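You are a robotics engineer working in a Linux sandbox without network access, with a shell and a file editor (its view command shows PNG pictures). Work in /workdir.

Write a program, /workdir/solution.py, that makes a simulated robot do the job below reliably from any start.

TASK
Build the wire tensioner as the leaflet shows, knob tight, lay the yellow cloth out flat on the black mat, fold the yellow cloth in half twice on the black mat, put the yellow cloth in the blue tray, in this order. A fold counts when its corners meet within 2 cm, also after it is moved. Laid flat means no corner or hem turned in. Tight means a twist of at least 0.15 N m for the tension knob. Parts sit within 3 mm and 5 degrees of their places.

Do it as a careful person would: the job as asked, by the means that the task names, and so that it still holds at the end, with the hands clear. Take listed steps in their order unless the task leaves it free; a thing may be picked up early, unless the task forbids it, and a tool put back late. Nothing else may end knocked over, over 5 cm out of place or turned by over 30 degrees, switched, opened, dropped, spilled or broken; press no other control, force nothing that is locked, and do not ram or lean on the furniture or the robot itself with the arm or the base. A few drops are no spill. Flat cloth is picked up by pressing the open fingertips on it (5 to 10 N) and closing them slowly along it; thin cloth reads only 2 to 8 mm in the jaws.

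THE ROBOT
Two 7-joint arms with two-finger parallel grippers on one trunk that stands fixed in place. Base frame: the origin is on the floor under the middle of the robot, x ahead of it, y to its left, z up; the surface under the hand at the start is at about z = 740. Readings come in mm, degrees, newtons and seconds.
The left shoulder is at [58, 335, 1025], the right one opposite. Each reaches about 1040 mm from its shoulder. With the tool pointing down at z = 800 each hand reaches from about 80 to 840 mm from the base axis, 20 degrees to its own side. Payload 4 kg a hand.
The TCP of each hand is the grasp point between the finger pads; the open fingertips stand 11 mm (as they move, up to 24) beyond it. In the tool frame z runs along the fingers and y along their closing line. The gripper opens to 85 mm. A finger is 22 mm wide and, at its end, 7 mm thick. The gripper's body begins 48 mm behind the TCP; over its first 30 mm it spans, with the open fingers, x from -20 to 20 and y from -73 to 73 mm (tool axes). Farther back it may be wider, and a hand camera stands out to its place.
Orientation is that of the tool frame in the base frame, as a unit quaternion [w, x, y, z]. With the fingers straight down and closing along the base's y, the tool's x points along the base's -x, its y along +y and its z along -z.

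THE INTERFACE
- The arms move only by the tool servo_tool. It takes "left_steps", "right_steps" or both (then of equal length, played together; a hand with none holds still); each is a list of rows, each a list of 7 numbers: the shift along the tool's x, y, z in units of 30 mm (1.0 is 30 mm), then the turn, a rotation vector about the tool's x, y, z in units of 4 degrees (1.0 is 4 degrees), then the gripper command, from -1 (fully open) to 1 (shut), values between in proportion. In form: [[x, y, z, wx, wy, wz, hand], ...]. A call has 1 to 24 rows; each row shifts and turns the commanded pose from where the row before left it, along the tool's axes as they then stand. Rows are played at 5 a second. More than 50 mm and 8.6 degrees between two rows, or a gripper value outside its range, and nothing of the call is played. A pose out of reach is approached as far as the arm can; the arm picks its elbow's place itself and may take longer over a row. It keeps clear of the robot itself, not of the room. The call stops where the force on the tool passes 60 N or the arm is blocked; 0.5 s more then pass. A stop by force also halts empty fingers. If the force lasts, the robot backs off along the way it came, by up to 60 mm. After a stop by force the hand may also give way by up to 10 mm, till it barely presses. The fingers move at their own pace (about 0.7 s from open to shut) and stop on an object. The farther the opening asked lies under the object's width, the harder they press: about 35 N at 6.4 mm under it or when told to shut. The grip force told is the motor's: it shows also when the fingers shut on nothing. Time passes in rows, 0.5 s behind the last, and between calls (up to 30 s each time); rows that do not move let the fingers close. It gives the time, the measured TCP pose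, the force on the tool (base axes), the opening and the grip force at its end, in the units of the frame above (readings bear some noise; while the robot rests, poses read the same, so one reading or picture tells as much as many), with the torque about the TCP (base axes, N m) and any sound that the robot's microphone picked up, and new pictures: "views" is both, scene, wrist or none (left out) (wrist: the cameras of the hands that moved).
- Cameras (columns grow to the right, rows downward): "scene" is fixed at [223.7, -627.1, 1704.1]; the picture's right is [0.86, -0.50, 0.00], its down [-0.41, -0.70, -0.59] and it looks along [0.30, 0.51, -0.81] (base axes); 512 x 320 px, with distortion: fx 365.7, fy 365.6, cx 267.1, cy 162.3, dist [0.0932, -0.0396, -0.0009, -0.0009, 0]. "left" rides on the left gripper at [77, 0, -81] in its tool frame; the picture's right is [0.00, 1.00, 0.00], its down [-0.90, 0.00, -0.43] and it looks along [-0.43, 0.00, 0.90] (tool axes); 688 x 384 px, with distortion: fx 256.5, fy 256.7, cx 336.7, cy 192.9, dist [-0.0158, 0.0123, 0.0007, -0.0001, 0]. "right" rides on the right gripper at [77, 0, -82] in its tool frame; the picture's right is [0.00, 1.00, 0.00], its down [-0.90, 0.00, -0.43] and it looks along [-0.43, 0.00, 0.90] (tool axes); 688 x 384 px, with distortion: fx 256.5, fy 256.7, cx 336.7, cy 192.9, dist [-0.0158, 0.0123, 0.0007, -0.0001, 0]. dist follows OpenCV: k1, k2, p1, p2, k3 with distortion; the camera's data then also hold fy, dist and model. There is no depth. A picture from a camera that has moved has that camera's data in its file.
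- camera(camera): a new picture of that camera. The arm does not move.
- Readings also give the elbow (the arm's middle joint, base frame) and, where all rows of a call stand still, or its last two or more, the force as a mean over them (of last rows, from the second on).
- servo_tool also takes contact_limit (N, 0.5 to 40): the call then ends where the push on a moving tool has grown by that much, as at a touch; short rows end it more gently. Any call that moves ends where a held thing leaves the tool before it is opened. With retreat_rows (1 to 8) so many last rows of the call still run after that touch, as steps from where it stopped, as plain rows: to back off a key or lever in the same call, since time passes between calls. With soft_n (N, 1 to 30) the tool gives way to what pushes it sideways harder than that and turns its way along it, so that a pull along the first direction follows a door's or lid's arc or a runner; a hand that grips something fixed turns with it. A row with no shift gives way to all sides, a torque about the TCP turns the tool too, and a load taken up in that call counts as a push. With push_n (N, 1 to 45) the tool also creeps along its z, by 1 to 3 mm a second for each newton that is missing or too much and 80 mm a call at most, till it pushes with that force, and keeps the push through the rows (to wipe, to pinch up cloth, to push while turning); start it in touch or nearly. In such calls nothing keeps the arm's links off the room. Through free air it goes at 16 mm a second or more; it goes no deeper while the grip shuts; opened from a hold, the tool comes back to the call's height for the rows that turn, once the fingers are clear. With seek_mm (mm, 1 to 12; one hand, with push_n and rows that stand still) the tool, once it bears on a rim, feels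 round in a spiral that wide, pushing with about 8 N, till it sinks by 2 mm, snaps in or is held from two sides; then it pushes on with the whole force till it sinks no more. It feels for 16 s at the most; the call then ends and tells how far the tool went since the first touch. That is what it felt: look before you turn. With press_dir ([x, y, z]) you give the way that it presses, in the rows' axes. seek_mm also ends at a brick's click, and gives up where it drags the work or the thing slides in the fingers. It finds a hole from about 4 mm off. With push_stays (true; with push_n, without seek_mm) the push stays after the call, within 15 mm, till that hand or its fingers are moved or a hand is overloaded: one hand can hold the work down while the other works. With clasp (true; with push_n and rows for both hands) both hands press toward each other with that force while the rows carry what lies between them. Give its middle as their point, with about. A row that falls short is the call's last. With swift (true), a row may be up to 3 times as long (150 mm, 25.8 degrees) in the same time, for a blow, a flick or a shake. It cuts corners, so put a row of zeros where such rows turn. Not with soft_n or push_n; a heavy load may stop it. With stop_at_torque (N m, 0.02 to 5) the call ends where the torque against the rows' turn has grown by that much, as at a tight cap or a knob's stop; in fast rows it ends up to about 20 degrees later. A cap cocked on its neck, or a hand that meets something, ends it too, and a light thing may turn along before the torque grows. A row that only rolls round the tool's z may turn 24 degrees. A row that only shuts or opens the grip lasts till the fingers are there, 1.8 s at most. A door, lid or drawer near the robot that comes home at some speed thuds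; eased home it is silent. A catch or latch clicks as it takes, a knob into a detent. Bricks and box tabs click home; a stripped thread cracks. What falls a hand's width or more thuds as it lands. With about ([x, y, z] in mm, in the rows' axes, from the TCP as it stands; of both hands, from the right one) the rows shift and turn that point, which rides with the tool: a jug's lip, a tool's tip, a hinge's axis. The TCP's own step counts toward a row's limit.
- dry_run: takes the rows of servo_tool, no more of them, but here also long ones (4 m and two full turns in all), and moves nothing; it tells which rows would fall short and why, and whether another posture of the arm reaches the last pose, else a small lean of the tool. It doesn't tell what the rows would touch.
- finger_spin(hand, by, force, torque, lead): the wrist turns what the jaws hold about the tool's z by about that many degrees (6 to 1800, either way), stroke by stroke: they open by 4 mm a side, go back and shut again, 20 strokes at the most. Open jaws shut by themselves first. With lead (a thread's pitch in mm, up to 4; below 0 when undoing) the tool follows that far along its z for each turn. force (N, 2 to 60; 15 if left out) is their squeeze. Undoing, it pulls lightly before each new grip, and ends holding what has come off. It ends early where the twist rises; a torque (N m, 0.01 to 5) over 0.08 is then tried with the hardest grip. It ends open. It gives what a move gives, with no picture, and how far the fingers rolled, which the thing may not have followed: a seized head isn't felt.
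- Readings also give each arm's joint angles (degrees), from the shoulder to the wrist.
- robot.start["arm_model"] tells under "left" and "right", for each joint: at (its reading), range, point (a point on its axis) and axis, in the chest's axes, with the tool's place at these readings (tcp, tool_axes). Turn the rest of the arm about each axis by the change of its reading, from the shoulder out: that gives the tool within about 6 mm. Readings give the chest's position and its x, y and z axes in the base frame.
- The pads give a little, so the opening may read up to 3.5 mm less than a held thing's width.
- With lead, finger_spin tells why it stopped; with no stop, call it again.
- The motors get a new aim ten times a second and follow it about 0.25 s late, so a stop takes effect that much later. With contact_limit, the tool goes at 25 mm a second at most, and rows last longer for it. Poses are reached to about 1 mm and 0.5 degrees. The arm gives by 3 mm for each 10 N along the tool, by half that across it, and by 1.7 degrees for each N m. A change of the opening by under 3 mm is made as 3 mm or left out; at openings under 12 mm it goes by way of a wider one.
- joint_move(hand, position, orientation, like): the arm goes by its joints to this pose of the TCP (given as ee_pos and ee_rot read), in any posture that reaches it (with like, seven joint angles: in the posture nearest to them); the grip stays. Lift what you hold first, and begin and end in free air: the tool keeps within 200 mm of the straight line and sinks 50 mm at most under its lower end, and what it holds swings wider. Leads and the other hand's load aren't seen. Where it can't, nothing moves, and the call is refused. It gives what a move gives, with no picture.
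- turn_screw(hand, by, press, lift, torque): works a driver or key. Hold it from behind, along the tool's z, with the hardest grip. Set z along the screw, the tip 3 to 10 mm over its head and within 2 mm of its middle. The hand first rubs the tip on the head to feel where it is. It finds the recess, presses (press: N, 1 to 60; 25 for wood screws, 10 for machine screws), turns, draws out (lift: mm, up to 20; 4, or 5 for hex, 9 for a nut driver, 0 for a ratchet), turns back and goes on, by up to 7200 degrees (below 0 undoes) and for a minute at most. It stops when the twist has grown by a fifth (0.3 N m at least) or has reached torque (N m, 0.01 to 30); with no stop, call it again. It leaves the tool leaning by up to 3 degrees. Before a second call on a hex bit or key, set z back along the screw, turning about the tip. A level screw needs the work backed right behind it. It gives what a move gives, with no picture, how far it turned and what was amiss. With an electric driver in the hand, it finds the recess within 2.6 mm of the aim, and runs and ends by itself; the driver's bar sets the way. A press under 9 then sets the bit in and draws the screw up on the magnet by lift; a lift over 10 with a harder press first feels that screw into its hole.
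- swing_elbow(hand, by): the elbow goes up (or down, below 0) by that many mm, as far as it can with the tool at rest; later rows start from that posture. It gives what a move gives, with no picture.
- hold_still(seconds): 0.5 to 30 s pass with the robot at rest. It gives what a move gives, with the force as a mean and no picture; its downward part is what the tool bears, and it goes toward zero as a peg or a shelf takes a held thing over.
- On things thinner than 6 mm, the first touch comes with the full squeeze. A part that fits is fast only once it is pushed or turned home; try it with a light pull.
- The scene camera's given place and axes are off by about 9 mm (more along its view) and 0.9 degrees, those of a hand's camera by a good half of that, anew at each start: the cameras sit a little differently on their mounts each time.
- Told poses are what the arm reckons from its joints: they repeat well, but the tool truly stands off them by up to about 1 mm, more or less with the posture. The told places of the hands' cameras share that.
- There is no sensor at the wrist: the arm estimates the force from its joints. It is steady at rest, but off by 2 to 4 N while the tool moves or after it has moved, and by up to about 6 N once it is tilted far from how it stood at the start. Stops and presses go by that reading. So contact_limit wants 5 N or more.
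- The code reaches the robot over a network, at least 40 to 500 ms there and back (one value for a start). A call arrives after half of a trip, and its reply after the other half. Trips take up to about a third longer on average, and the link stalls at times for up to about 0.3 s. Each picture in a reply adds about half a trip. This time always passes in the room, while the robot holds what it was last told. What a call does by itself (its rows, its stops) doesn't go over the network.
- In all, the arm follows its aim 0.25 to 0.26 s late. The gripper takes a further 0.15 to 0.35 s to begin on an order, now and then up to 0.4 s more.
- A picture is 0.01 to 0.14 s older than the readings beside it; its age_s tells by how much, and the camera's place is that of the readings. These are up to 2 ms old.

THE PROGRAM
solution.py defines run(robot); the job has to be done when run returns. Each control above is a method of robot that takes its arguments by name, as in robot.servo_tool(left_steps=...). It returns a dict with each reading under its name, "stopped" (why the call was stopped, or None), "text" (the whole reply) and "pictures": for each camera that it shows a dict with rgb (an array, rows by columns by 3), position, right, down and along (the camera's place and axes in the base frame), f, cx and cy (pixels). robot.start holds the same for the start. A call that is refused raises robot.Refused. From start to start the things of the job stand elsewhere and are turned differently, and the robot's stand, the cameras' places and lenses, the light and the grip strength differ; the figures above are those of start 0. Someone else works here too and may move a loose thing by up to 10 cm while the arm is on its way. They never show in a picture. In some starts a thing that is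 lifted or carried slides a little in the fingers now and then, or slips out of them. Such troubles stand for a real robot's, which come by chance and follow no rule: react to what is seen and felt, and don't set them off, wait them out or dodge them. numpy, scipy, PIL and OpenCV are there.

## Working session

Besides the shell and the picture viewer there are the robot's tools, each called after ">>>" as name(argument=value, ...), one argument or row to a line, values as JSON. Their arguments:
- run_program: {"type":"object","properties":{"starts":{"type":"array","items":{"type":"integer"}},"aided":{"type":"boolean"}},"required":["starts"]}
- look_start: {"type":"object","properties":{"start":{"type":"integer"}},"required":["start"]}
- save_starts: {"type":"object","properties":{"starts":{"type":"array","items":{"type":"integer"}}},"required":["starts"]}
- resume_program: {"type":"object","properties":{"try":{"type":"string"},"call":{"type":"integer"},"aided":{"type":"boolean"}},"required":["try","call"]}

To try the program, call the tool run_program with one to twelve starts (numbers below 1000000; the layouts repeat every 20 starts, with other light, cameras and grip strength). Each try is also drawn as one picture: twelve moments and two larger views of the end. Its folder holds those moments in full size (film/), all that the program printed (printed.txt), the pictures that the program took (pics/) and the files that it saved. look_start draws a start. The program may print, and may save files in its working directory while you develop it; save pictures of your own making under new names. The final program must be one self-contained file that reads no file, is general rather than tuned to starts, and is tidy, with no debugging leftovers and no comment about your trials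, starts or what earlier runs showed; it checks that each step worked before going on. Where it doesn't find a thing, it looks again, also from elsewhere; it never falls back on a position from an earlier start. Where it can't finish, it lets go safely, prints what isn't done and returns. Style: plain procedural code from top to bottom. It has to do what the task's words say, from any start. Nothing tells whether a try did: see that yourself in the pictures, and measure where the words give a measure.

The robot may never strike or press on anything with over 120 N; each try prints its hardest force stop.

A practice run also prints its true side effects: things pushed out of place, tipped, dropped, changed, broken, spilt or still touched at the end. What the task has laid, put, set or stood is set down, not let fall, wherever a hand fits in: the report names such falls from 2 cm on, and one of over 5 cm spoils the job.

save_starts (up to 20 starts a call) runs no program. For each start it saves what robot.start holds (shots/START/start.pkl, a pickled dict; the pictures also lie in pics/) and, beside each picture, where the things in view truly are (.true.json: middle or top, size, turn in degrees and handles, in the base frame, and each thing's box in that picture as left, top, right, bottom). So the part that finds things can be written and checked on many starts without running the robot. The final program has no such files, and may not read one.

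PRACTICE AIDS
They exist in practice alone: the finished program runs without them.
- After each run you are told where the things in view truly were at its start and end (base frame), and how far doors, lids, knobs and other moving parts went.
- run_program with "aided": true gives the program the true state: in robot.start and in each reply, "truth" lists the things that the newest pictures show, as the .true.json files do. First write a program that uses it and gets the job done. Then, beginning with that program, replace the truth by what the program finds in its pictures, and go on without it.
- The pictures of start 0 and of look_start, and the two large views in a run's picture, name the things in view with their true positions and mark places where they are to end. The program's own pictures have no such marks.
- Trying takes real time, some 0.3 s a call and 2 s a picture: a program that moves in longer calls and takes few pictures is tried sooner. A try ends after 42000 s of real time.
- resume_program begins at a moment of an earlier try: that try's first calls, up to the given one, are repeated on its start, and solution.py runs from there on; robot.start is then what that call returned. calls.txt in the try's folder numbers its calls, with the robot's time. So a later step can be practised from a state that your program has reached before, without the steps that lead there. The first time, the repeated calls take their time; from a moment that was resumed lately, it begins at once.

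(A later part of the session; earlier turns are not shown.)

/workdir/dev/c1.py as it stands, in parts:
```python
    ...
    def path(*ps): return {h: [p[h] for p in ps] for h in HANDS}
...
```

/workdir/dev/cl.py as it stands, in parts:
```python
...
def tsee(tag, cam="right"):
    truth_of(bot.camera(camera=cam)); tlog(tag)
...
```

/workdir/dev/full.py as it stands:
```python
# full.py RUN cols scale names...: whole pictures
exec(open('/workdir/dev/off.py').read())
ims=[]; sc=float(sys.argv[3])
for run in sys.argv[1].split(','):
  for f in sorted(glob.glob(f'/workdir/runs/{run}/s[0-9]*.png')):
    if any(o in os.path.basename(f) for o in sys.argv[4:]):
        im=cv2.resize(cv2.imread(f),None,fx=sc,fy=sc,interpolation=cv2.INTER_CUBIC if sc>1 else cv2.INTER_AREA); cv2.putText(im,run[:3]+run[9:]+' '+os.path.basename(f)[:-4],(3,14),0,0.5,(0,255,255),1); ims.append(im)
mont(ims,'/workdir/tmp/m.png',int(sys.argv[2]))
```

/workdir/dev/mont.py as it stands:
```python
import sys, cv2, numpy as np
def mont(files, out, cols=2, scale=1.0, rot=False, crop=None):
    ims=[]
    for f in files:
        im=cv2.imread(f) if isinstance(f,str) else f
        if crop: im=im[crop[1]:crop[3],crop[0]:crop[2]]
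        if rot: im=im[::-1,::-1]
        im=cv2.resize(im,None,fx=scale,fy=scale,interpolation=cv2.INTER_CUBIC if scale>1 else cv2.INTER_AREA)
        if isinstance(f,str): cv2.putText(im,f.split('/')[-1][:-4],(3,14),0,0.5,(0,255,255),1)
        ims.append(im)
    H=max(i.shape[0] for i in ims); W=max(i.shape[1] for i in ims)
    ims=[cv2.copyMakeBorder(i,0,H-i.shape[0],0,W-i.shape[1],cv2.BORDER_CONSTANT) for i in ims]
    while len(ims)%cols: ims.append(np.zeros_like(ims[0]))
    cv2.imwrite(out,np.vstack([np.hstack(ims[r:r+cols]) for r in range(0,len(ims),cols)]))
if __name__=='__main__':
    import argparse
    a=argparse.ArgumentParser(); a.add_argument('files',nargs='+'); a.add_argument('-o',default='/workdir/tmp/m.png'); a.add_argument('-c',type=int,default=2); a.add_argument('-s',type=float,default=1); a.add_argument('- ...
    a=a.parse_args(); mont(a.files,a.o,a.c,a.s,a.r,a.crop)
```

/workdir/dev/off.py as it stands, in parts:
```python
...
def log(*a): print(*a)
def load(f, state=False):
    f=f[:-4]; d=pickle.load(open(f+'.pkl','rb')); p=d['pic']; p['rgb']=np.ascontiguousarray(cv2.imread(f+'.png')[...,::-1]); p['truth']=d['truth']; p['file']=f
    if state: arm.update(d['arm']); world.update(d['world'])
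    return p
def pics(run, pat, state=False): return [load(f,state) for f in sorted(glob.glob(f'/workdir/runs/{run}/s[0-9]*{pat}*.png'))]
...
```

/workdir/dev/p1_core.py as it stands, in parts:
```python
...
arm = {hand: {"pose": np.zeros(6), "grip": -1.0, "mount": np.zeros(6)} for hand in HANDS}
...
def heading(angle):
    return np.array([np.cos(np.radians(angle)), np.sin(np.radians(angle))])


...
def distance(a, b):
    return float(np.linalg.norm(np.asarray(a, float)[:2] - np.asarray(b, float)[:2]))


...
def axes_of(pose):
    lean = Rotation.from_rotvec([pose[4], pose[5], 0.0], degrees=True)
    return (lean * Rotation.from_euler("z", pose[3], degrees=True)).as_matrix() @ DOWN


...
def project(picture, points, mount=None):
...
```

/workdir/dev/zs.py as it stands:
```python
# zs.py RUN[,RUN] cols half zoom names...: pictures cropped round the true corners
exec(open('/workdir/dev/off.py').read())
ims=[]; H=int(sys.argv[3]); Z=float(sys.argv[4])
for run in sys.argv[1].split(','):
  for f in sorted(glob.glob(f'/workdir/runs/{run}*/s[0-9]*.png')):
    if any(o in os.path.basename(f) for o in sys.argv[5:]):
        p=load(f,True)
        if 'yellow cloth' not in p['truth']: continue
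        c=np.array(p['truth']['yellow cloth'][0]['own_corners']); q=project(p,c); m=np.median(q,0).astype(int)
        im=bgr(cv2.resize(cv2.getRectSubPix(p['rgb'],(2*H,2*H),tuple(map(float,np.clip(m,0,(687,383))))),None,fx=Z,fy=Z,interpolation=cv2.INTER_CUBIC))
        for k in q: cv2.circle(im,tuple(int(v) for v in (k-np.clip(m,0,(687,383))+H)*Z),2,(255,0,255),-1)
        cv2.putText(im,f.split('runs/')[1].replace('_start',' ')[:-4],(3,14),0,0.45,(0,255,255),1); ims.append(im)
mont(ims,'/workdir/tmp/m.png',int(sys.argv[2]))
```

View /workdir/tmp/m.png

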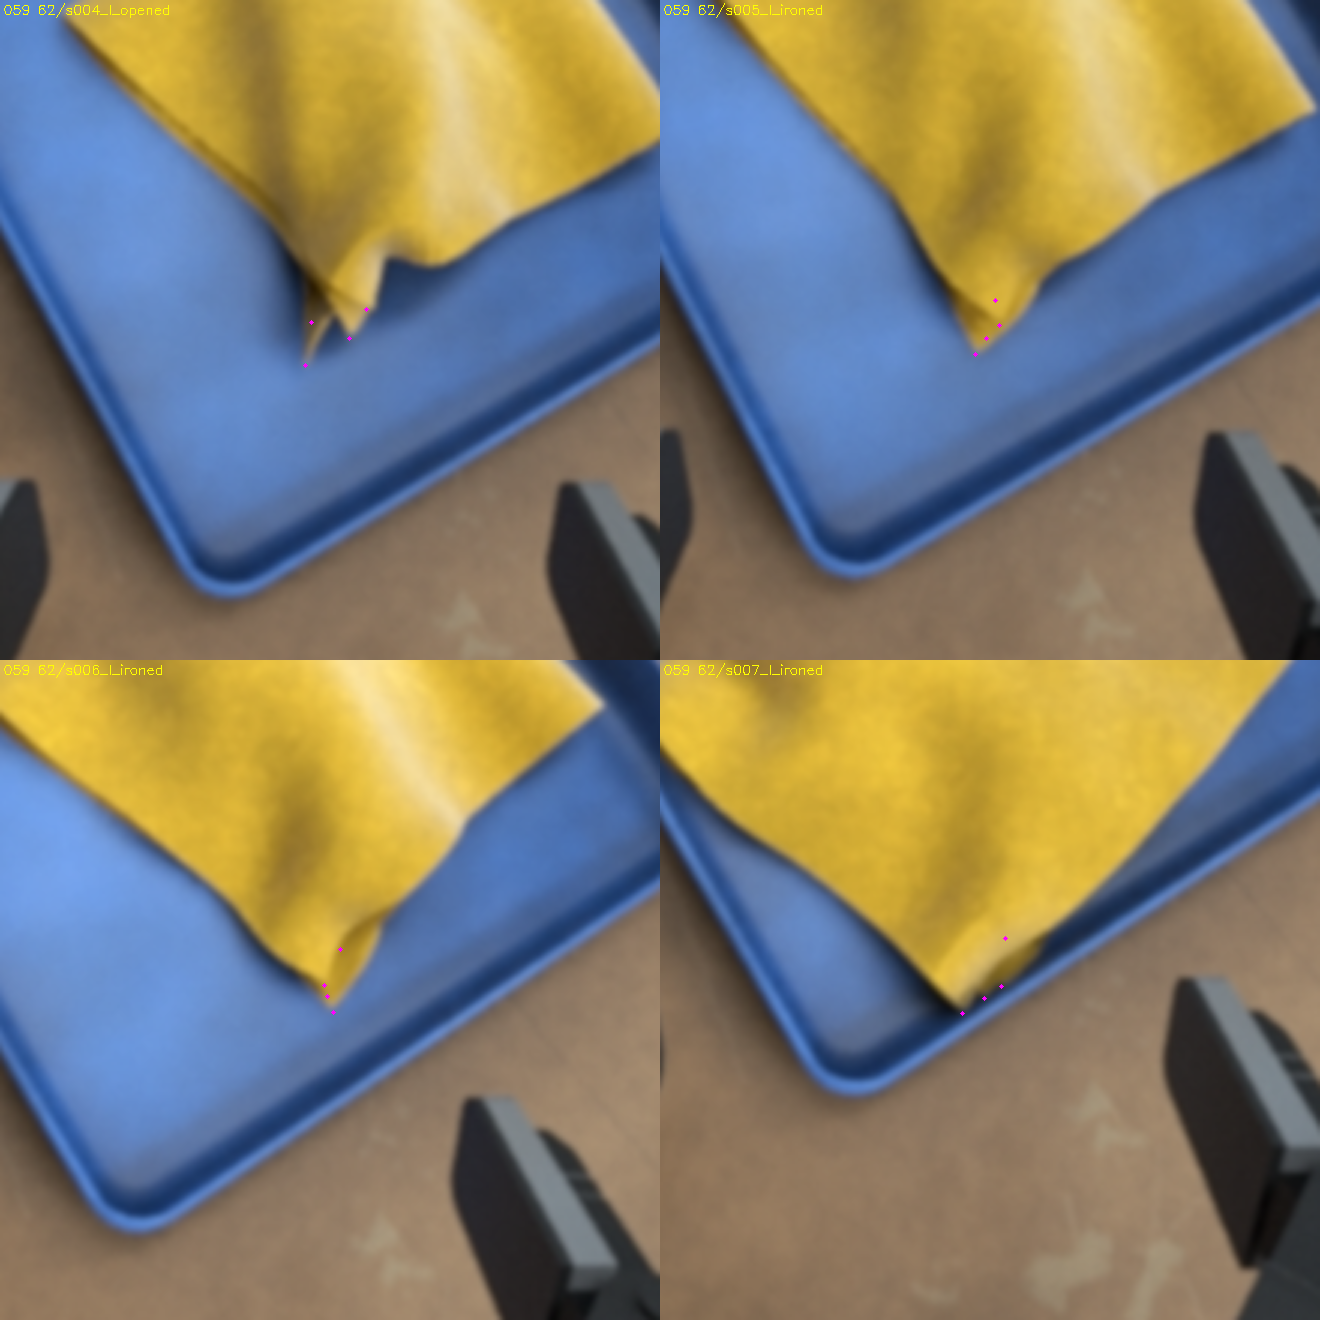

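```bash
cd /workdir/dev; cat er.py; python3 er.py 048; python3 zs.py 048 6 60 2 stack 2>&1 | tail -1; for s in 52 53 54 55 56 57 58 59 60 61 62 63; do echo $s $(grep -h "variant" ../runs/048_start$s/log.txt | cut -d']' -f2); grep -h -E "FOLD1|raised|over|\] end \[\[|FOLD2" ../runs/048_start$s/log.txt | cut -c1-150; done
```

```text
# er.py RUN: corner offsets by stage, in the strip's frame (u = far, v = left), layers named by where they lay when flat
import sys,glob,re,numpy as np
for d in sorted(glob.glob(f'/workdir/runs/{sys.argv[1]}_start*'),key=lambda d:int(d.split('start')[-1])):
    flat=None; out=[]
    for l in open(d+'/log.txt'):
        m=re.match(r'\[\d+\|\d+\|s(\d+)\] (\w+) (\[\[.*?\]\]) (\S+) (\S+) (\[.*\])',l)
        if not m: continue
        c=np.array(eval(m.group(3)),float); tag=m.group(2)
        if tag=='VIEW': flat=c; continue
        if tag=='hang':
            mid=flat[:,:2].mean(0); q=flat[:,:2]-mid
            # layers from the bottom: near right, far right, far left, near left
            order=[int(np.argmax(q@k)) for k in ((-1,-1),(1,-1),(1,1),(-1,1))]; W=round(np.linalg.norm(c[order[0]]-c[order[3]]),-1)
            out.append('\n  W%d'%W)
        c=c[order]
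        if tag in('hang','FOLD1'):
            v=(c[2]+c[3]-c[0]-c[1])[:2]; v/=np.linalg.norm(v); u=np.array([v[1],-v[0]])
        R=np.array([[*u,0],[*v,0],[0,0,1]])
        if tag=='TRAY': R=np.eye(3)
        f=lambda a,n=2:'(%s)'%','.join('%d'%round(x) for x in (R@a)[:n])
        if tag=='hang': out.append('hang R%s L%s'%(f(c[1]-c[0],3),f(c[2]-c[3],3)))
        elif tag in('FOLD1','raised','over'): out.append('%s R%s L%s'%(tag,f(c[1]-c[0]),f(c[2]-c[3],2 if tag=='FOLD1' else 3)))
        else: out.append('%s%s %s%s%s %s'%('\n   ' if tag=='end' else '',tag,f(c[1]-c[0]),f(c[2]-c[0]),f(c[3]-c[0]),m.group(6) if tag=='end' else ''))
    if out: print(d.split('start')[-1],' | '.join(out))
52 
  W20 | hang R(171,287,2) L(164,271,-3) | FOLD1 R(195,273) L(195,269) | raised R(154,298) L(157,294,-7) | over R(33,54) L(42,45,83) | 
   end (8,25)(21,23)(0,7) [3.2, 85.2] | FOLD2 (11,21)(21,21)(-1,7)  | hung (21,14)(25,13)(4,14)  | laid (30,19)(35,18)(12,42)  | RELAID (30,18)(34,17)(12,42)  | hung (19,22)(25,21)(13,36)  | laid (20,31)(27,30)(1,10) 
53 
  W330 | hang R(3,8,0) L(17,18,-1) | FOLD1 R(4,4) L(2,17) | raised R(4,5) L(20,18,15) | over R(4,6) L(-1,-14,19) | 
   end (4,6)(-50,-18)(-15,10) [2.7, 85.0] | FOLD2 (5,6)(-40,-23)(-14,8)  | hung (4,0)(-11,-54)(-9,-34)  | laid (-3,-6)(-19,-18)(-9,15)  | RELAID (-3,-6)(-18,-18)(-8,15)  | hung (6,2)(-5,-33)(-37,-40)  | laid (6,3)(-6,-9)(-23,33)  | TRAY (5,3)(-4,-11)(-29,27) 
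54 
  W340 | hang R(4,7,-1) L(1,4,0) | FOLD1 R(2,3) L(1,1) | raised R(2,3) L(7,3,6) | over R(4,3) L(-1,-3,7) | 
   end (3,4)(-17,-6)(-10,5) [3.2, 85.3] | FOLD2 (4,3)(-6,-13)(-5,-4)  | hung (0,-3)(-4,-70)(0,-59)  | laid (-3,-4)(-28,-22)(-23,-1)  | RELAID (-2,-3)(-28,-22)(-23,-2)  | hung (-5,-5)(-32,-55)(-21,-43)  | laid (-3,-5)(-21,-27)(-13,-1)  | TRAY (-2,-6)(-16,-30)(-13,-3) 
55 
  W10 | hang R(217,255,-1) L(206,249,-1) | FOLD1 R(290,169) L(283,170) | raised R(266,204) L(266,204,11) | over R(35,38) L(47,28,100) | 
   end (1,19)(6,19)(2,5) [2.6, 85.1] | FOLD2 (0,9)(12,8)(2,5)  | hung (-4,8)(26,-7)(6,14)  | laid (0,13)(48,-4)(10,7)  | RELAID (0,12)(48,-4)(10,7)  | hung (-4,11)(34,5)(23,9)  | laid (-9,16)(95,15)(53,0)  | TRAY (-17,-2)(21,94)(20,49) 
56 
  W340 | hang R(1,6,1) L(8,4,0) | FOLD1 R(1,2) L(2,2) | raised R(2,1) L(31,9,22) | over R(1,1) L(-4,-12,5) | 
   end (1,2)(-38,-8)(-15,8) [2.9, 85.2] | FOLD2 (2,2)(-38,-19)(-15,-6)  | hung (2,-4)(-6,-54)(-7,-42)  | laid (-3,-3)(-18,-12)(-14,8)  | RELAID (-3,-2)(-19,-13)(-14,7)  | hung (-11,-1)(-34,-39)(-27,-33)  | laid (-4,1)(-21,-7)(-12,11)  | TRAY (-4,0)(-19,-12)(-14,8) 
57 
  W330 | hang R(23,-9,-8) L(10,-2,-1) | FOLD1 R(12,-5) L(5,-1) | raised R(11,-4) L(3,-2,4) | over R(12,-3) L(-7,-4,0) | 
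   end (11,-4)(-3,9)(8,17) [2.8, 85.2] | FOLD2 (11,-4)(3,6)(9,16)  | hung (17,-11)(13,-6)(29,-15)  | laid (3,-28)(-2,-24)(75,38)  | RELAID (3,-28)(-1,-25)(75,37)  | hung (-13,-41)(-18,-39)(67,34)  | laid (-35,-45)(-36,-29)(54,39)  | TRAY (-27,-50)(-32,-35)(48,47) 
58 
  W330 | hang R(18,-8,-15) L(11,-1,-5) | FOLD1 R(2,-6) L(4,-2) | raised R(2,-7) L(10,-4,6) | over R(1,-7) L(-8,-7,-1) | 
   end (2,-6)(-21,-6)(-16,1) [2.9, 85.3] | FOLD2 (2,-7)(-14,-8)(-10,3)  | hung (24,-46)(9,-48)(19,-40)  | laid (14,-35)(5,-26)(21,-2)  | RELAID (13,-35)(4,-26)(21,-2)  | hung (14,-38)(1,-33)(17,-9)  | laid (0,-5)(-15,4)(12,44)  | TRAY (1,-6)(-15,1)(5,46) 
59 
  W10 | hang R(281,184,0) L(269,189,3) | FOLD1 R(258,217) L(256,217) | raised R(229,247) L(232,249,11) | over R(31,50) L(38,42,87) | 
   end (10,20)(16,16)(1,5) [2.8, 85.2] | FOLD2 (11,17)(18,15)(1,5)  | hung (7,14)(-6,4)(6,8)  | laid (9,23)(54,23)(5,5)  | RELAID (9,23)(53,21)(5,5)  | hung (11,23)(7,3)(9,7)  | laid (-25,28)(33,20)(-1,1)  | TRAY (-37,-7)(0,38)(-1,0) 
60 
  W340 | hang R(4,2,2) L(9,3,1) | FOLD1 R(-1,1) L(0,2) | raised R(-1,1) L(12,4,13) | over R(-1,2) L(-13,-12,5) | 
   end (-1,1)(-11,11)(-6,19) [2.5, 85.1] | FOLD2 (-1,1)(-11,0)(-5,11)  | hung (1,-1)(-12,-1)(-10,-22)  | laid (-5,-2)(-12,13)(-8,27)  | RELAID (-5,-2)(-13,13)(-9,26)  | hung (-7,-5)(-26,0)(-6,18)  | laid (-9,-5)(-34,-2)(2,38)  | TRAY (-8,-6)(-33,-8)(-5,37) 
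61 
  W10 | hang R(101,-325,-1) L(102,-325,1) | FOLD1 R(60,-336) L(60,-336) | raised R(86,-330) L(88,-329,8) | over R(22,-44) L(17,-64,87) | 
   end (15,6)(9,-8)(-1,7) [2.9, 84.7] | FOLD2 (12,9)(6,-8)(1,7)  | hung (15,10)(-5,-13)(1,2)  | laid (15,17)(-12,-15)(-3,-7)  | RELAID (14,16)(-12,-15)(-3,-8)  | hung (15,12)(-6,-23)(-7,-16)  | laid (22,2)(-5,-43)(-9,-6)  | TRAY (-22,-1)(5,43)(9,6) 
62 
  W330 | hang R(3,-9,0) L(11,0,-3) | FOLD1 R(3,-11) L(7,-4) | raised R(2,-10) L(3,-5,3) | over R(3,-10) L(-5,-4,-2) | 
   end (2,-10)(-2,6)(2,10) [2.9, 85.2] | FOLD2 (3,-9)(2,3)(4,7)  | hung (7,-38)(-1,-34)(24,-29)  | laid (4,-14)(-6,-5)(23,21)  | RELAID (4,-14)(-6,-5)(23,20)  | hung (13,-47)(3,-43)(39,-22)  | laid (-52,-55)(-64,-47)(44,47)  | TRAY (-40,-62)(-54,-57)(36,53) 
63 
  W10 | hang R(102,-314,2) L(107,-314,0) | FOLD1 R(28,-333) L(27,-338) | raised R(68,-325) L(68,-332,6) | over R(13,-43) L(5,-62,93) | 
   end (9,-5)(2,-11)(-1,7) [2.8, 85.2] | FOLD2 (8,4)(-1,-7)(0,7)  | hung (22,3)(36,-1)(1,-3)  | laid (22,1)(32,-4)(-5,-1)  | RELAID (21,0)(31,-5)(-5,-2)  | hung (31,0)(58,0)(-5,-1)  | laid (31,2)(55,-14)(-5,-2)  | TRAY (-31,-5)(-56,8)(5,1) 
52 DONE variant 28 -12 30
[460|1015|s46] FOLD1 [[596, -102, 756], [591, -97, 750], [539, 231, 743], [541, 229, 747]] 0.52 756.0 [85.2, 84.8]
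[481|1049|s47] raised [[594, -91, 756], [588, -86, 751], [491, 233, 744], [492, 229, 748]] 0.42 877.0 [85.2, 2.4]
[514|1147|s50] over [[592, -86, 756], [586, -81, 751], [584, -19, 834], [577, -24, 834]] 0.28 860.0 [2.8, 85.2]
[517|1156|s50] end [[592, -88, 755], [587, -83, 750], [590, -57, 757], [580, -65, 754]] 0.27 783.0 [3.2, 85.2]
[525|1166|s52] FOLD2 [[593, -90, 754], [587, -86, 749], [593, -61, 748], [586, -68, 748]] 0.28 772.0 [85.2, 85.2]
53 DONE variant 22 -30 30
[438|638|s42] FOLD1 [[535, 271, 749], [536, 254, 743], [597, -67, 743], [600, -62, 744]] 0.52 756.0 [85.0, 85.0]
[461|693|s43] raised [[489, 282, 758], [473, 261, 743], [593, -45, 743], [596, -39, 743]] 0.4 881.0 [85.0, 2.3]
[501|858|s46] over [[566, 6, 852], [564, 20, 833], [592, -42, 743], [595, -35, 743]] 0.27 861.0 [2.7, 85.0]
[509|887|s46] end [[546, -69, 767], [575, -35, 754], [592, -42, 743], [595, -35, 744]] 0.27 779.0 [2.7, 85.0]
[521|904|s48] FOLD2 [[556, -72, 754], [576, -37, 757], [591, -42, 743], [595, -35, 743]] 0.28 777.0 [85.0, 85.0]
54 DONE variant 22 -30 22
[339|654|s38] FOLD1 [[552, 170, 746], [551, 169, 744], [610, -164, 743], [612, -161, 743]] 0.53 755.0 [85.3, 85.3]
[358|697|s39] raised [[503, 181, 758], [497, 177, 752], [606, -142, 743], [608, -139, 743]] 0.4 882.0 [85.3, 2.3]
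[389|822|s42] over [[583, -93, 849], [583, -90, 842], [604, -137, 743], [607, -133, 743]] 0.27 861.0 [3.2, 85.3]
[395|840|s42] end [[588, -146, 775], [593, -134, 770], [604, -137, 743], [606, -133, 743]] 0.27 782.0 [3.2, 85.3]
[403|853|s44] FOLD2 [[599, -151, 754], [599, -142, 758], [603, -137, 743], [606, -133, 744]] 0.28 764.0 [84.7, 85.3]
55 DONE variant 28 -12 22
[252|518|s32] FOLD1 [[593, -156, 744], [590, -151, 743], [537, 175, 743], [544, 176, 748]] 0.52 757.0 [85.1, 85.1]
[273|559|s33] raised [[591, -139, 744], [588, -135, 743], [497, 188, 754], [500, 184, 758]] 0.43 883.0 [85.1, 2.3]
[304|672|s36] over [[590, -135, 744], [586, -131, 743], [577, -77, 843], [568, -89, 840]] 0.27 864.0 [2.6, 85.1]
[307|683|s36] end [[590, -135, 744], [586, -131, 743], [575, -122, 758], [573, -127, 763]] 0.27 789.0 [2.6, 85.1]
[321|699|s38] FOLD2 [[590, -135, 744], [586, -131, 743], [587, -121, 759], [582, -132, 747]] 0.27 765.0 [85.1, 85.1]
56 DONE variant 28 -12 30
[260|451|s34] FOLD1 [[537, 205, 745], [535, 203, 743], [598, -132, 743], [599, -130, 744]] 0.53 757.0 [84.8, 85.2]
[283|498|s35] raised [[505, 221, 765], [476, 206, 743], [593, -109, 743], [595, -108, 744]] 0.4 879.0 [84.8, 2.3]
[328|682|s38] over [[566, -64, 855], [568, -51, 850], [591, -107, 743], [592, -106, 744]] 0.27 864.0 [2.9, 85.2]
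[331|697|s38] end [[555, -122, 776], [575, -102, 772], [591, -107, 743], [592, -105, 744]] 0.26 789.0 [2.9, 85.2]
[343|714|s40] FOLD2 [[557, -133, 745], [577, -116, 758], [591, -107, 743], [593, -105, 744]] 0.27 782.0 [84.8, 85.2]
57 DONE variant 22 -30 22
[292|643|s36] FOLD1 [[601, -139, 743], [588, -136, 743], [536, 194, 743], [541, 194, 751]] 0.53 759.0 [85.2, 84.8]
[313|683|s37] raised [[599, -121, 743], [587, -119, 743], [496, 204, 754], [499, 202, 758]] 0.42 882.0 [85.2, 2.4]
[343|792|s40] over [[597, -117, 743], [585, -116, 743], [575, -68, 834], [569, -73, 834]] 0.27 859.0 [2.8, 85.2]
[348|809|s40] end [[597, -118, 743], [585, -116, 743], [590, -98, 764], [581, -108, 762]] 0.27 779.0 [2.8, 85.2]
[355|820|s42] FOLD2 [[597, -118, 743], [585, -116, 743], [591, -99, 755], [587, -110, 747]] 0.27 766.0 [84.8, 85.2]
58 DONE variant 22 -30 30
[412|981|s40] FOLD1 [[599, -68, 747], [596, -62, 743], [534, 265, 743], [538, 264, 753]] 0.53 755.0 [85.3, 85.3]
[434|1017|s41] raised [[596, -51, 747], [593, -44, 743], [499, 278, 760], [510, 276, 766]] 0.42 879.0 [85.3, 2.9]
[466|1106|s44] over [[592, -46, 746], [590, -39, 743], [568, -6, 842], [561, -14, 841]] 0.26 864.0 [2.9, 85.3]
[472|1122|s44] end [[593, -45, 749], [590, -39, 743], [574, -41, 756], [570, -49, 754]] 0.27 783.0 [2.9, 85.3]
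[482|1134|s46] FOLD2 [[593, -46, 748], [590, -39, 743], [580, -38, 758], [578, -49, 746]] 0.28 762.0 [85.3, 85.3]
59 DONE variant 22 -30 22
[262|505|s32] FOLD1 [[598, -163, 744], [594, -159, 743], [539, 172, 743], [545, 170, 748]] 0.53 757.0 [84.8, 85.2]
[287|543|s33] raised [[597, -148, 744], [593, -145, 743], [499, 182, 754], [503, 176, 756]] 0.42 883.0 [85.2, 2.4]
[325|669|s36] over [[597, -143, 744], [592, -140, 743], [576, -86, 830], [570, -91, 827]] 0.27 854.0 [2.8, 85.2]
[331|690|s36] end [[596, -144, 744], [592, -141, 743], [590, -122, 759], [584, -125, 760]] 0.27 775.0 [2.8, 85.2]
[342|705|s38] FOLD2 [[596, -145, 744], [592, -141, 743], [592, -122, 752], [587, -127, 747]] 0.27 763.0 [85.2, 85.2]
60 DONE variant 28 -12 30
[376|724|s43] FOLD1 [[600, -67, 748], [599, -66, 750], [540, 271, 749], [540, 269, 745]] 0.52 761.0 [85.1, 85.1]
[400|766|s44] raised [[598, -48, 748], [597, -47, 750], [502, 280, 761], [491, 274, 748]] 0.42 880.0 [85.1, 2.5]
[427|862|s47] over [[596, -44, 748], [595, -42, 750], [566, -6, 843], [577, 8, 838]] 0.27 868.0 [2.5, 85.1]
[430|873|s47] end [[596, -44, 748], [595, -43, 750], [583, -35, 771], [587, -26, 763]] 0.27 794.0 [2.5, 85.1]
[438|884|s49] FOLD2 [[596, -44, 747], [595, -43, 749], [585, -46, 750], [589, -34, 748]] 0.27 762.0 [85.1, 85.1]
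61 DONE variant 19 -12 22
[316|617|s42] FOLD1 [[602, -116, 743], [602, -109, 744], [542, 227, 744], [542, 220, 743]] 0.52 762.0 [85.1, 85.1]
[336|652|s43] raised [[603, -102, 743], [603, -95, 744], [517, 235, 758], [515, 227, 751]] 0.42 872.0 [85.1, 2.4]
[362|741|s46] over [[599, -100, 743], [599, -93, 744], [577, -49, 836], [582, -36, 830]] 0.28 856.0 [2.9, 84.7]
[365|752|s46] end [[600, -101, 743], [599, -94, 744], [584, -100, 759], [590, -86, 754]] 0.26 782.0 [2.9, 84.7]
[374|764|s48] FOLD2 [[599, -104, 743], [600, -97, 744], [588, -106, 746], [594, -89, 748]] 0.26 771.0 [85.1, 84.7]
62 DONE variant 19 -12 22
[228|467|s30] FOLD1 [[600, -117, 745], [595, -107, 743], [532, 218, 743], [540, 215, 748]] 0.53 757.0 [85.2, 85.2]
[248|497|s31] raised [[597, -106, 745], [593, -97, 743], [511, 230, 750], [515, 226, 753]] 0.45 871.0 [85.2, 1.9]
[274|594|s34] over [[595, -101, 744], [590, -92, 743], [584, -33, 836], [580, -38, 834]] 0.28 859.0 [2.9, 85.2]
[277|604|s34] end [[595, -102, 744], [591, -93, 743], [591, -83, 759], [588, -87, 758]] 0.27 787.0 [2.9, 85.2]
[286|615|s36] FOLD2 [[596, -104, 744], [591, -96, 743], [594, -88, 752], [592, -93, 746]] 0.28 765.0 [85.2, 85.2]
63 DONE variant 22 -30 22
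[343|611|s42] FOLD1 [[611, -117, 743], [611, -109, 743], [553, 220, 752], [554, 217, 744]] 0.52 760.0 [85.2, 84.8]
[369|656|s43] raised [[609, -100, 743], [609, -91, 743], [512, 227, 758], [511, 224, 749]] 0.41 878.0 [85.2, 2.4]
[398|764|s46] over [[605, -97, 743], [604, -89, 744], [587, -47, 842], [594, -36, 836]] 0.27 863.0 [2.4, 85.2]
[405|790|s46] end [[605, -101, 743], [603, -94, 745], [594, -90, 767], [600, -83, 764]] 0.27 781.0 [2.8, 85.2]
[417|807|s48] FOLD2 [[604, -100, 743], [603, -93, 745], [595, -98, 746], [603, -86, 746]] 0.27 774.0 [84.8, 85.2]
```

```bash
cd /workdir/dev && ls ../runs/048_start56/pics | tail -30 | tr '\n' ' '; grep -n "camera" ../runs/048_start56/calls.txt | tail -22; cat off.py
```

```text
159_left.json 159_left.png 164_left.json 164_left.png 165_right.json 165_right.png 169_right.json 169_right.png 171_right.json 171_right.png 178_right.json 178_right.png 181_left.json 181_left.png 185_left.json 185_left.png 186_right.json 186_right.png 189_right.json 189_right.png 191_right.json 191_right.png 194_left.json 194_left.png 200_right.json 200_right.png 203_left.json 203_left.png 207_left.json 207_left.png 100:100 248.8 s camera
104:104 260.4 s camera
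105:105 261.0 s camera
112:112 283.0 s camera
115:115 288.4 s camera
117:117 306.9 s camera
125:125 328.1 s camera
127:127 331.6 s camera
131:131 343.1 s camera
132:132 343.7 s camera
136:136 353.1 s camera
138:138 356.0 s camera
144:144 373.7 s camera
147:147 381.6 s camera
150:150 389.5 s camera
151:151 390.0 s camera
154:154 395.8 s camera
156:156 398.6 s camera
159:159 404.4 s camera
164:164 419.9 s camera
167:167 429.9 s camera
170:170 437.3 s camera
# offline helpers: exec(open('/workdir/dev/off.py').read())
import glob, pickle, os, sys, time
sys.path.insert(0,'/workdir/dev')
for _f in sorted(glob.glob('/workdir/dev/p[0-9]*.py')): exec(compile(open(_f).read(),_f,'exec'))
from mont import mont
np.set_printoptions(precision=2, suppress=True, linewidth=200)
def log(*a): print(*a)
def load(f, state=False):
    f=f[:-4]; d=pickle.load(open(f+'.pkl','rb')); p=d['pic']; p['rgb']=np.ascontiguousarray(cv2.imread(f+'.png')[...,::-1]); p['truth']=d['truth']; p['file']=f
    if state: arm.update(d['arm']); world.update(d['world'])
    return p
def pics(run, pat, state=False): return [load(f,state) for f in sorted(glob.glob(f'/workdir/runs/{run}/s[0-9]*{pat}*.png'))]
def bgr(a): return np.ascontiguousarray(np.clip(a,0,255).astype(np.uint8)[...,::-1])
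import json
def start_pic(i,h='right'):
    s=pickle.load(open(f'/workdir/shots/{i}/start.pkl','rb')); p=dict(s['pictures'][h]); p.update(hand=h,gap=85.,file=f'shots/{i}')
    T={}
    for x in json.load(open(f'/workdir/shots/{i}/pics/000_{h}.true.json'))['things']: T.setdefault(x['name'],[]).append(x)
    p['truth']=T; return p
def calib(r):
    for h in HANDS: arm[h]['mount']=np.zeros(6)
    world['mat']=find_mat(pics(r,'wide'))
    for h in HANDS: arm[h]['mount']=fit_mount(pics(r,h[0]+'_cal')+pics(r,h[0]+'_wide'))[0]
def fused(P, z=742.5, half=290, scale=1.0):
    c=world['mat']['middle']; out=0; tot=0
    for p in P:
        rgb,v,o=top_view(p,c,half,z,scale); g=o+scale*np.moveaxis(np.indices(v.shape),0,-1)
        w=v*np.exp(-np.linalg.norm(g-p['position'][:2],axis=-1)/3).astype(np.float64); out=out+rgb*w[...,None]; tot=tot+w
    im=bgr(out/(tot[...,None]+1e-300))
    T=[p['truth']['yellow cloth'][0] for p in P if 'yellow cloth' in p['truth']]
    if T:
        for i,k in enumerate(T[-1]['own_corners']):
            q=((np.array(k[:2])-o)/scale)[::-1].round().astype(int); cv2.circle(im,tuple(map(int,q)),4,(255,0,255),1); cv2.putText(im,str(i),(int(q[0])+5,int(q[1])),0,0.45,(255,255,0),1)
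        cv2.putText(im,P[0]['file'].split('runs/')[1][:16]+' %.2f'%T[-1]['lies_open'],(3,14),0,0.5,(0,255,255),1)
    return im,o
```

```bash
cd /workdir/dev && cat > endpics.py <<'EOF'
# endpics.py RUN tag cam: the program's own picture taken at a tsee(tag), with true corners
exec(open('/workdir/dev/off.py').read())
import re
ims=[]
for d in sorted(glob.glob(f'/workdir/runs/{sys.argv[1]}_start*')):
    for l in open(d+'/log.txt'):
        m=re.match(r'\[(\d+)\|\d+\|s(\d+)\] %s (\[\[\d.*?\]\]) \d'%sys.argv[2],l)
        if not m: continue
        t=float(m.group(1)); c=np.array(eval(m.group(3)),float)
        calls=[(abs(float(x.split()[1])-t),int(x.split()[0])) for x in open(d+'/calls.txt') if 'camera' in x]
        for _,n in sorted(calls)[:2]:
            f=f'{d}/pics/{n:03d}_{sys.argv[3]}'
            if os.path.exists(f+'.png'): break
        else: continue
        p=json.load(open(f+'.json')); p={k:np.array(v) if isinstance(v,list) else v for k,v in p.items()}; p['hand']=sys.argv[3]
        im=cv2.imread(f+'.png')
        for i,k in enumerate(project(p,c)): cv2.circle(im,tuple(int(v) for v in k),3,(255,0,255),-1); cv2.putText(im,str(i),(int(k[0])+4,int(k[1])),0,0.5,(255,0,0),1)
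        cv2.putText(im,d[-2:],(3,20),0,0.7,(0,255,255),2); ims.append(im[:, 130:560])
mont(ims,'/workdir/tmp/m.png',4)
EOF
cat ../runs/048_start56/pics/127_left.json; python3 endpics.py 048 end left
```

```text
cat: ../runs/048_start56/pics/127_left.json: No such file or directory
```

View /workdir/tmp/m.png

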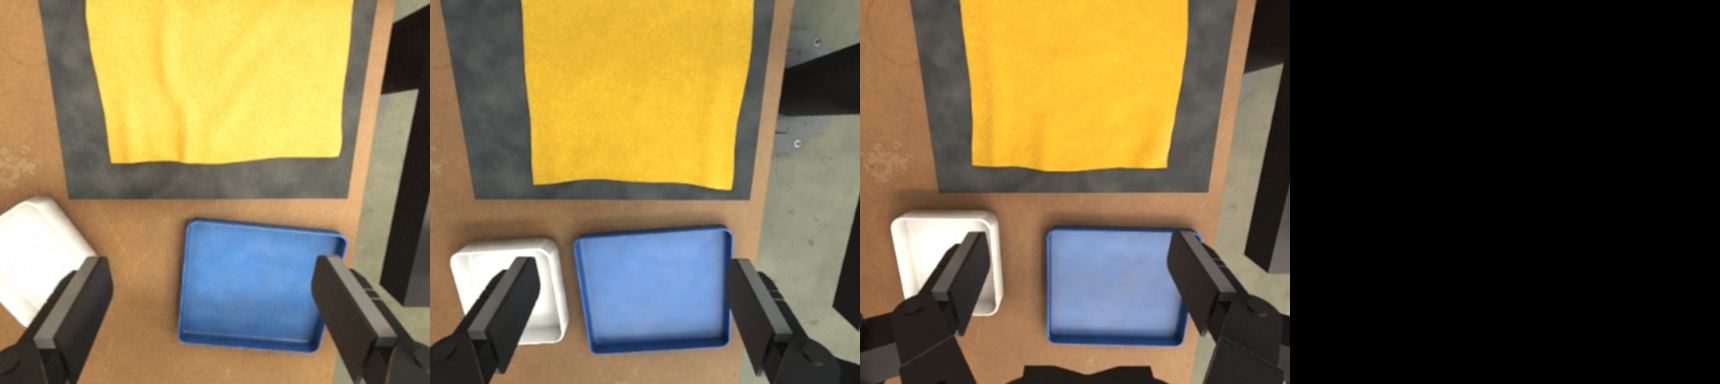

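```bash
cd /workdir/dev && cat > endpics.py <<'EOF'
# endpics.py RUN: the left camera's picture at the landing of fold 2, with true corners
exec(open('/workdir/dev/off.py').read())
import re
ims=[]
for d in sorted(glob.glob(f'/workdir/runs/{sys.argv[1]}_start*')):
    for l in open(d+'/log.txt'):
        m=re.match(r'\[(\d+)\|\d+\|s(\d+)\] end (\[\[\d.*?\]\]) \d',l)
        if not m: continue
        c=np.array(eval(m.group(3)),float)
        for f in sorted(glob.glob(d+'/pics/*_left.json')):
            p=json.load(open(f)); p={k:np.array(v) if isinstance(v,list) else v for k,v in p.items()}; p['hand']='left'
            if p['position'][2]<880 and distance(p['position'],c.mean(0))<110: break
        else: continue
        im=cv2.imread(f[:-4]+'png')
        for i,k in enumerate(project(p,c)): cv2.circle(im,tuple(int(v) for v in k),3,(255,0,255),-1); cv2.putText(im,str(i),(int(k[0])+4,int(k[1])),0,0.5,(255,0,0),1)
        im=im[:, 130:560].copy(); cv2.putText(im,d[-2:],(3,20),0,0.7,(0,0,255),2); ims.append(im)
mont(ims,'/workdir/tmp/m.png',4)
EOF
python3 endpics.py 048
```

```text
Traceback (most recent call last):
  File "/workdir/dev/endpics.py", line 17, in <module>
    mont(ims,'/workdir/tmp/m.png',4)
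    ~~~~^^^^^^^^^^^^^^^^^^^^^^^^^^^^
  File "/workdir/dev/mont.py", line 11, in mont
    H=max(i.shape[0] for i in ims); W=max(i.shape[1] for i in ims)
ValueError: max() iterable argument is empty
```

View /workdir/tmp/m.png

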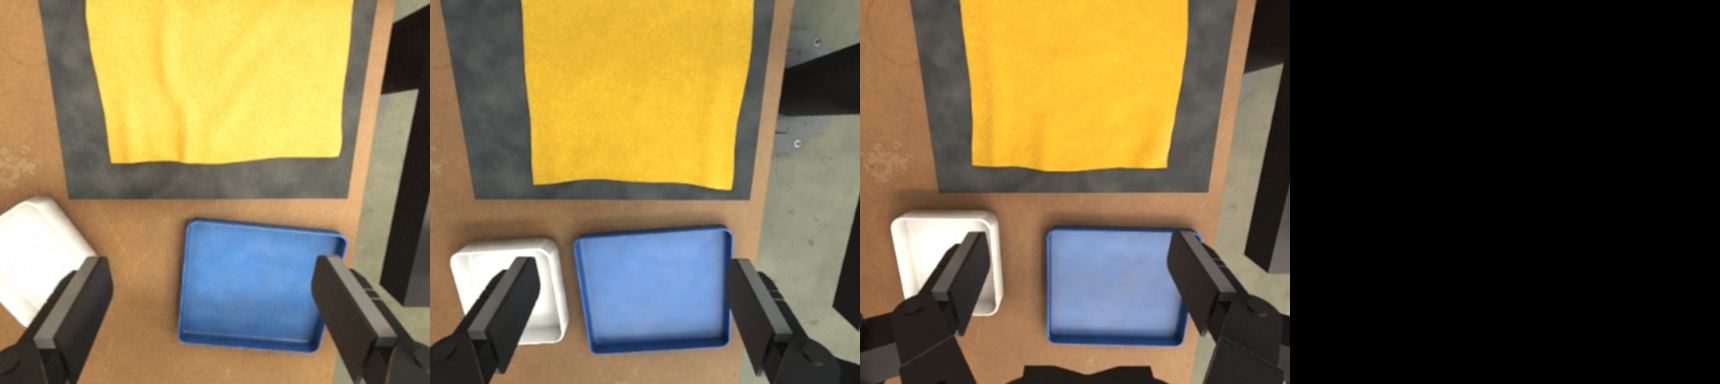

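```bash
cd /workdir/dev && python3 - <<'EOF'
import json,glob
for f in sorted(glob.glob('/workdir/runs/048_start56/pics/*_left.json'))[-16:]:
    p=json.load(open(f)); print(f[-14:], [round(v) for v in p['position']])
print(p)
EOF
ls ../runs/048_start56/*.png | xargs -n1 basename | tail -22 | tr '\n' ' '
```

```text
/086_left.json [447, 109, 1120]
/099_left.json [444, 109, 1120]
/106_left.json [445, 108, 1118]
/113_left.json [446, 108, 1117]
/120_left.json [446, 108, 1117]
/132_left.json [446, 108, 1120]
/142_left.json [476, 324, 1012]
/145_left.json [428, 198, 894]
/148_left.json [426, 204, 900]
/159_left.json [452, -129, 858]
/164_left.json [446, 109, 1120]
/181_left.json [584, 156, 848]
/185_left.json [446, 109, 1120]
/194_left.json [384, 379, 1140]
/203_left.json [446, 490, 852]
/207_left.json [386, 379, 1140]
{'position': [385.5, 378.8, 1140.3], 'right': [-1.0, 0.0049, 0.0057], 'down': [0.0054, 0.9954, 0.0954], 'along': [-0.0052, 0.0954, -0.9954], 'f': 256.5, 'cx': 336.7, 'cy': 192.9, 'fy': 256.7, 'dist': [-0.0158, 0.0123, 0.0007, -0.0001, 0], 'model': 'radial', 'age_s': 0.047}
s029_l_look_at_mat.png s030_r_look_at_mat.png s031_l_look_at_mat.png s032_r_look_at_mat.png s033_l_look_at_mat.png s034_r_look_at_mat.png s035_l_look_at_end.png s036_l_under.png s037_l_shut.png s038_r_look_at_end.png s039_l_look_at_mat.png s040_r_look_at_mat.png s041_r_stack.png s042_r_stack.png s043_r_hanging.png s044_l_look_at_mat.png s045_r_look_at_mat.png s046_r_stack.png s047_r_stack.png s048_l_find_tray.png s049_r_hanging.png s050_l_find_tray.png 
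```

```bash
cd /workdir/dev && sed -i 's/<110: break/<175: break/' endpics.py && python3 endpics.py 048
```

```text
(no output)
```

View /workdir/tmp/m.png

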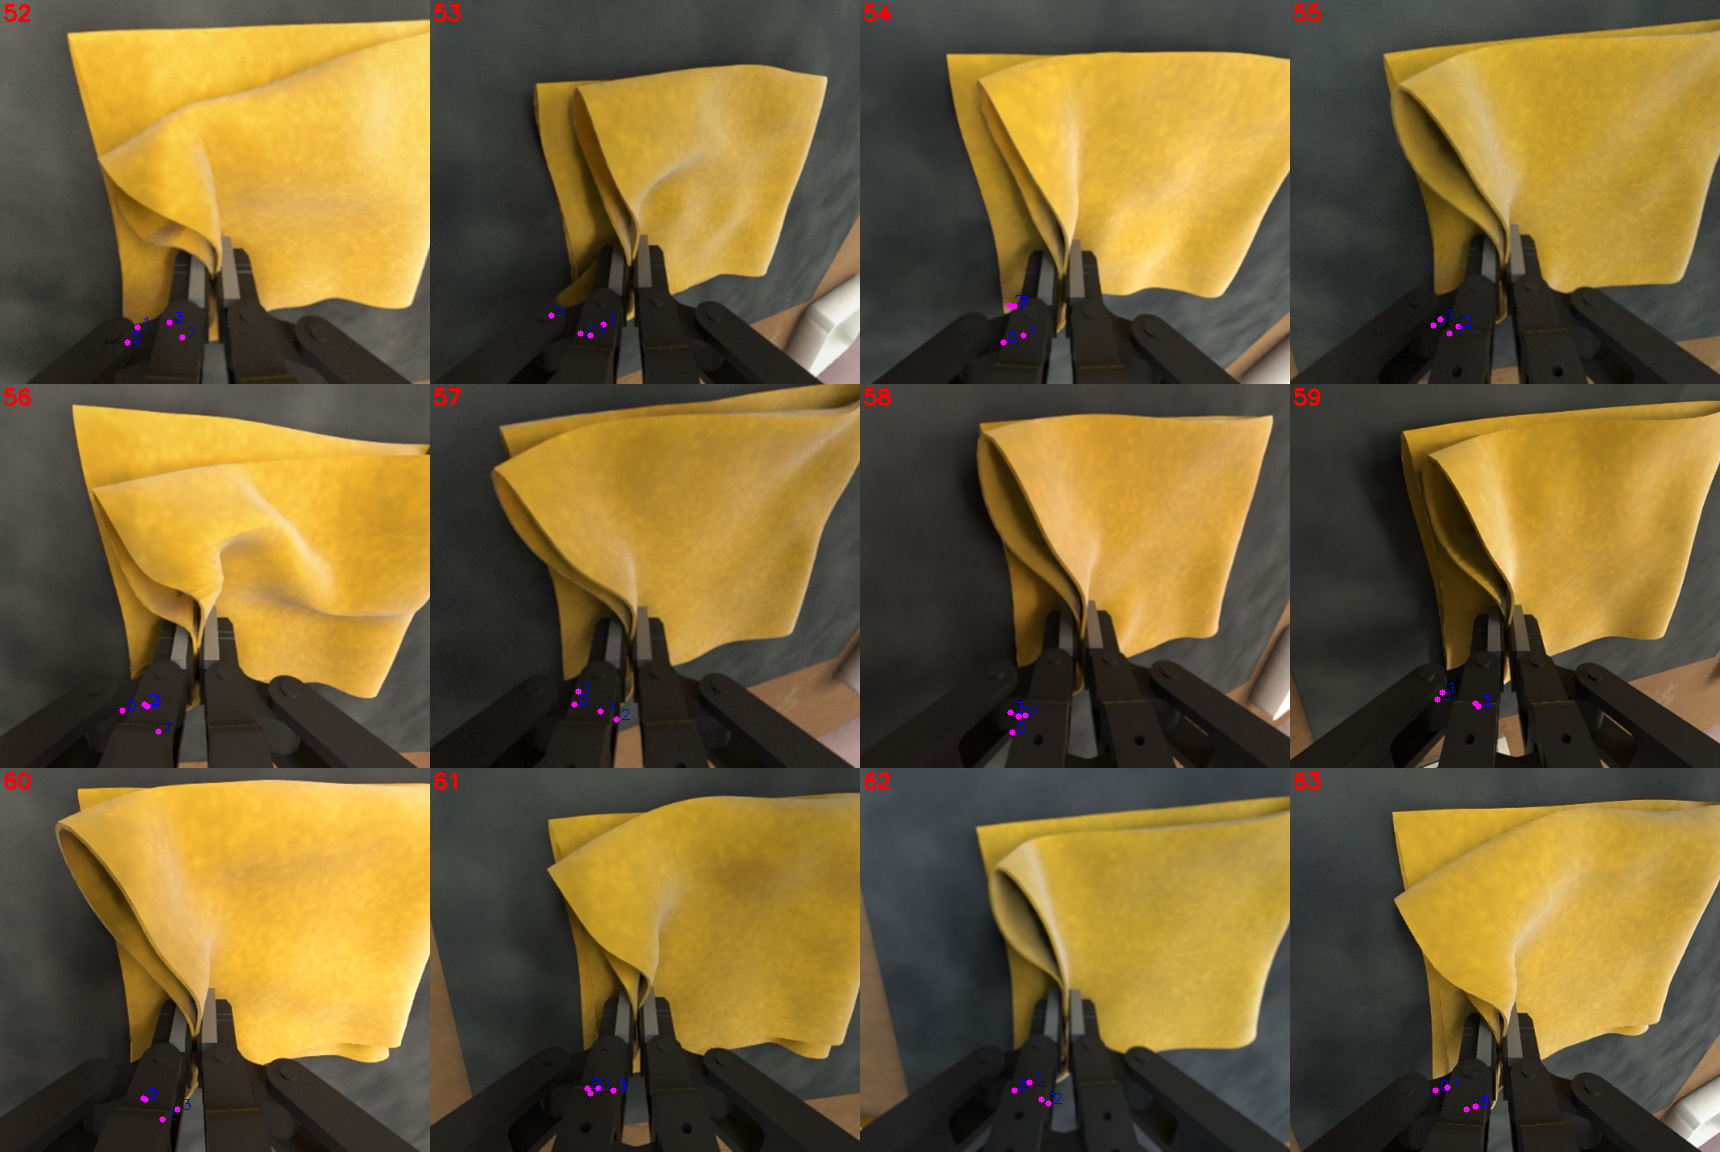

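```bash
cd /workdir/dev && cat > grip.py <<'EOF'
exec(open('/workdir/dev/off.py').read())
import re
for d in sorted(glob.glob(f'/workdir/runs/{sys.argv[1]}_start*')):
    S={}; pose=None
    for l in open(d+'/log.txt'):
        m=re.match(r'\[(\d+)\|\d+\|s(\d+)\] (\w+) (\[\[\d.*?\]\]) \d',l)
        if m: S[m.group(3)]=np.array(eval(m.group(4)),float)
        if '] lean' in l: pose=np.array([float(x) for x in l.split('lean [')[1].strip()[:-1].split()])
        if 'variant' in l: var=l.split('variant')[1].strip()
        if '] end [array' in l: seen=np.array([float(x) for x in re.findall(r'-?\d+\.\d*',l.split('end')[1])]).reshape(2,2)
    top=np.argsort(-S['over'][:,2])[:2]; bot=np.argsort(-S['over'][:,2])[2:]
    far=heading(pose[3]); way=heading(pose[3]-90); R=np.array([[*far,0],[*way,0],[0,0,1]])
    tip=pose[:3]+24.3*axes_of(pose)[:,2]
    p=pics(os.path.basename(d),'r_look_at_end',True)[0]; o=arm['left']['pose']; otip=o[:3]+24.3*axes_of(o)[:,2]; Ro=np.array([[*heading(o[3]),0],[*heading(o[3]-90),0],[0,0,1]])
    f=lambda v:'(%s)'%','.join('%3d'%round(x) for x in v)
    print(d[-2:],var,'over',*[f(Ro@(S['over'][i]-otip)) for i in top],'end',*[f(R@(S['end'][i]-tip)) for i in top],'fin',*[f(R@(S['FOLD2'][i]-tip)) for i in top],'bot',f(R@(S['FOLD2'][bot].mean(0)-tip))[:-5],'seen',f((R@(np.append(seen[0],0)-tip))[:2]))
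EOF
python3 grip.py 048; python3 full.py '048_start5[2-7]' 3 0.8 r_look_at_end
```

```text
52 28 -12 30 over ( 57, 16,  2) ( 65, 12,  2) end ( 52, 22,  0) ( 63, 15,  3) fin ( 58, 26, -6) ( 66, 20, -6) bot ( 59, 46 seen ( 64, 37)
53 22 -30 30 over ( 57, 17, 19) ( 59,  3,  0) end ( 12, 47, 12) ( 49, 21, -1) fin ( 21, 52, -1) ( 49, 23,  2) bot ( 65, 29 seen ( 63, 31)
54 22 -30 22 over ( 59, 18, 17) ( 59, 15, 10) end ( 41, 38, 18) ( 49, 28, 13) fin ( 50, 46, -3) ( 53, 37,  1) bot ( 60, 32 seen ( 63, 31)
55 28 -12 22 over ( 61, 15, 12) ( 51, 26,  9) end ( 50, 24,  5) ( 48, 28, 10) fin ( 62, 24,  6) ( 56, 34, -6) bot ( 62, 36 seen ( 64, 37)
56 28 -12 30 over ( 53, 23, 23) ( 59, 11, 18) end ( 23, 42, 21) ( 48, 28, 17) fin ( 22, 53,-10) ( 46, 42,  3) bot ( 63, 36 seen ( 64, 36)
57 22 -30 22 over ( 51, 25,  2) ( 57, 20,  2) end ( 50, 23,  6) ( 60, 15,  8) fin ( 56, 26, -9) ( 61, 16, -1) bot ( 59, 34 seen ( 64, 31)
58 22 -30 30 over ( 49, 27, 10) ( 41, 34,  9) end ( 47, 26,  1) ( 41, 34, -1) fin ( 53, 24,  3) ( 49, 35, -9) bot ( 64, 30 seen ( 64, 31)
59 22 -30 22 over ( 59, 14, -2) ( 53, 18, -5) end ( 61, 11,  2) ( 54, 13,  3) fin ( 63, 11, -5) ( 57, 16,-10) bot ( 62, 32 seen ( 64, 31)
60 28 -12 30 over ( 45, 32, 12) ( 58, 20,  7) end ( 52, 26, 16) ( 58, 18,  8) fin ( 52, 38, -5) ( 58, 27, -7) bot ( 63, 37 seen ( 63, 36)
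61 19 -12 22 over ( 52, 25,  4) ( 59, 13, -2) end ( 49, 27,  3) ( 57, 14, -2) fin ( 53, 33,-10) ( 61, 17, -8) bot ( 65, 29 seen ( 64, 27)
62 19 -12 22 over ( 66,  8,  5) ( 61, 12,  3) end ( 63, 12,  3) ( 59, 16,  2) fin ( 65, 17, -4) ( 63, 22,-10) bot ( 64, 29 seen ( 63, 28)
63 22 -30 22 over ( 54, 22,  9) ( 62, 12,  3) end ( 52, 23, 12) ( 59, 17,  9) fin ( 52, 31, -9) ( 62, 20, -9) bot ( 61, 31 seen ( 62, 31)
```

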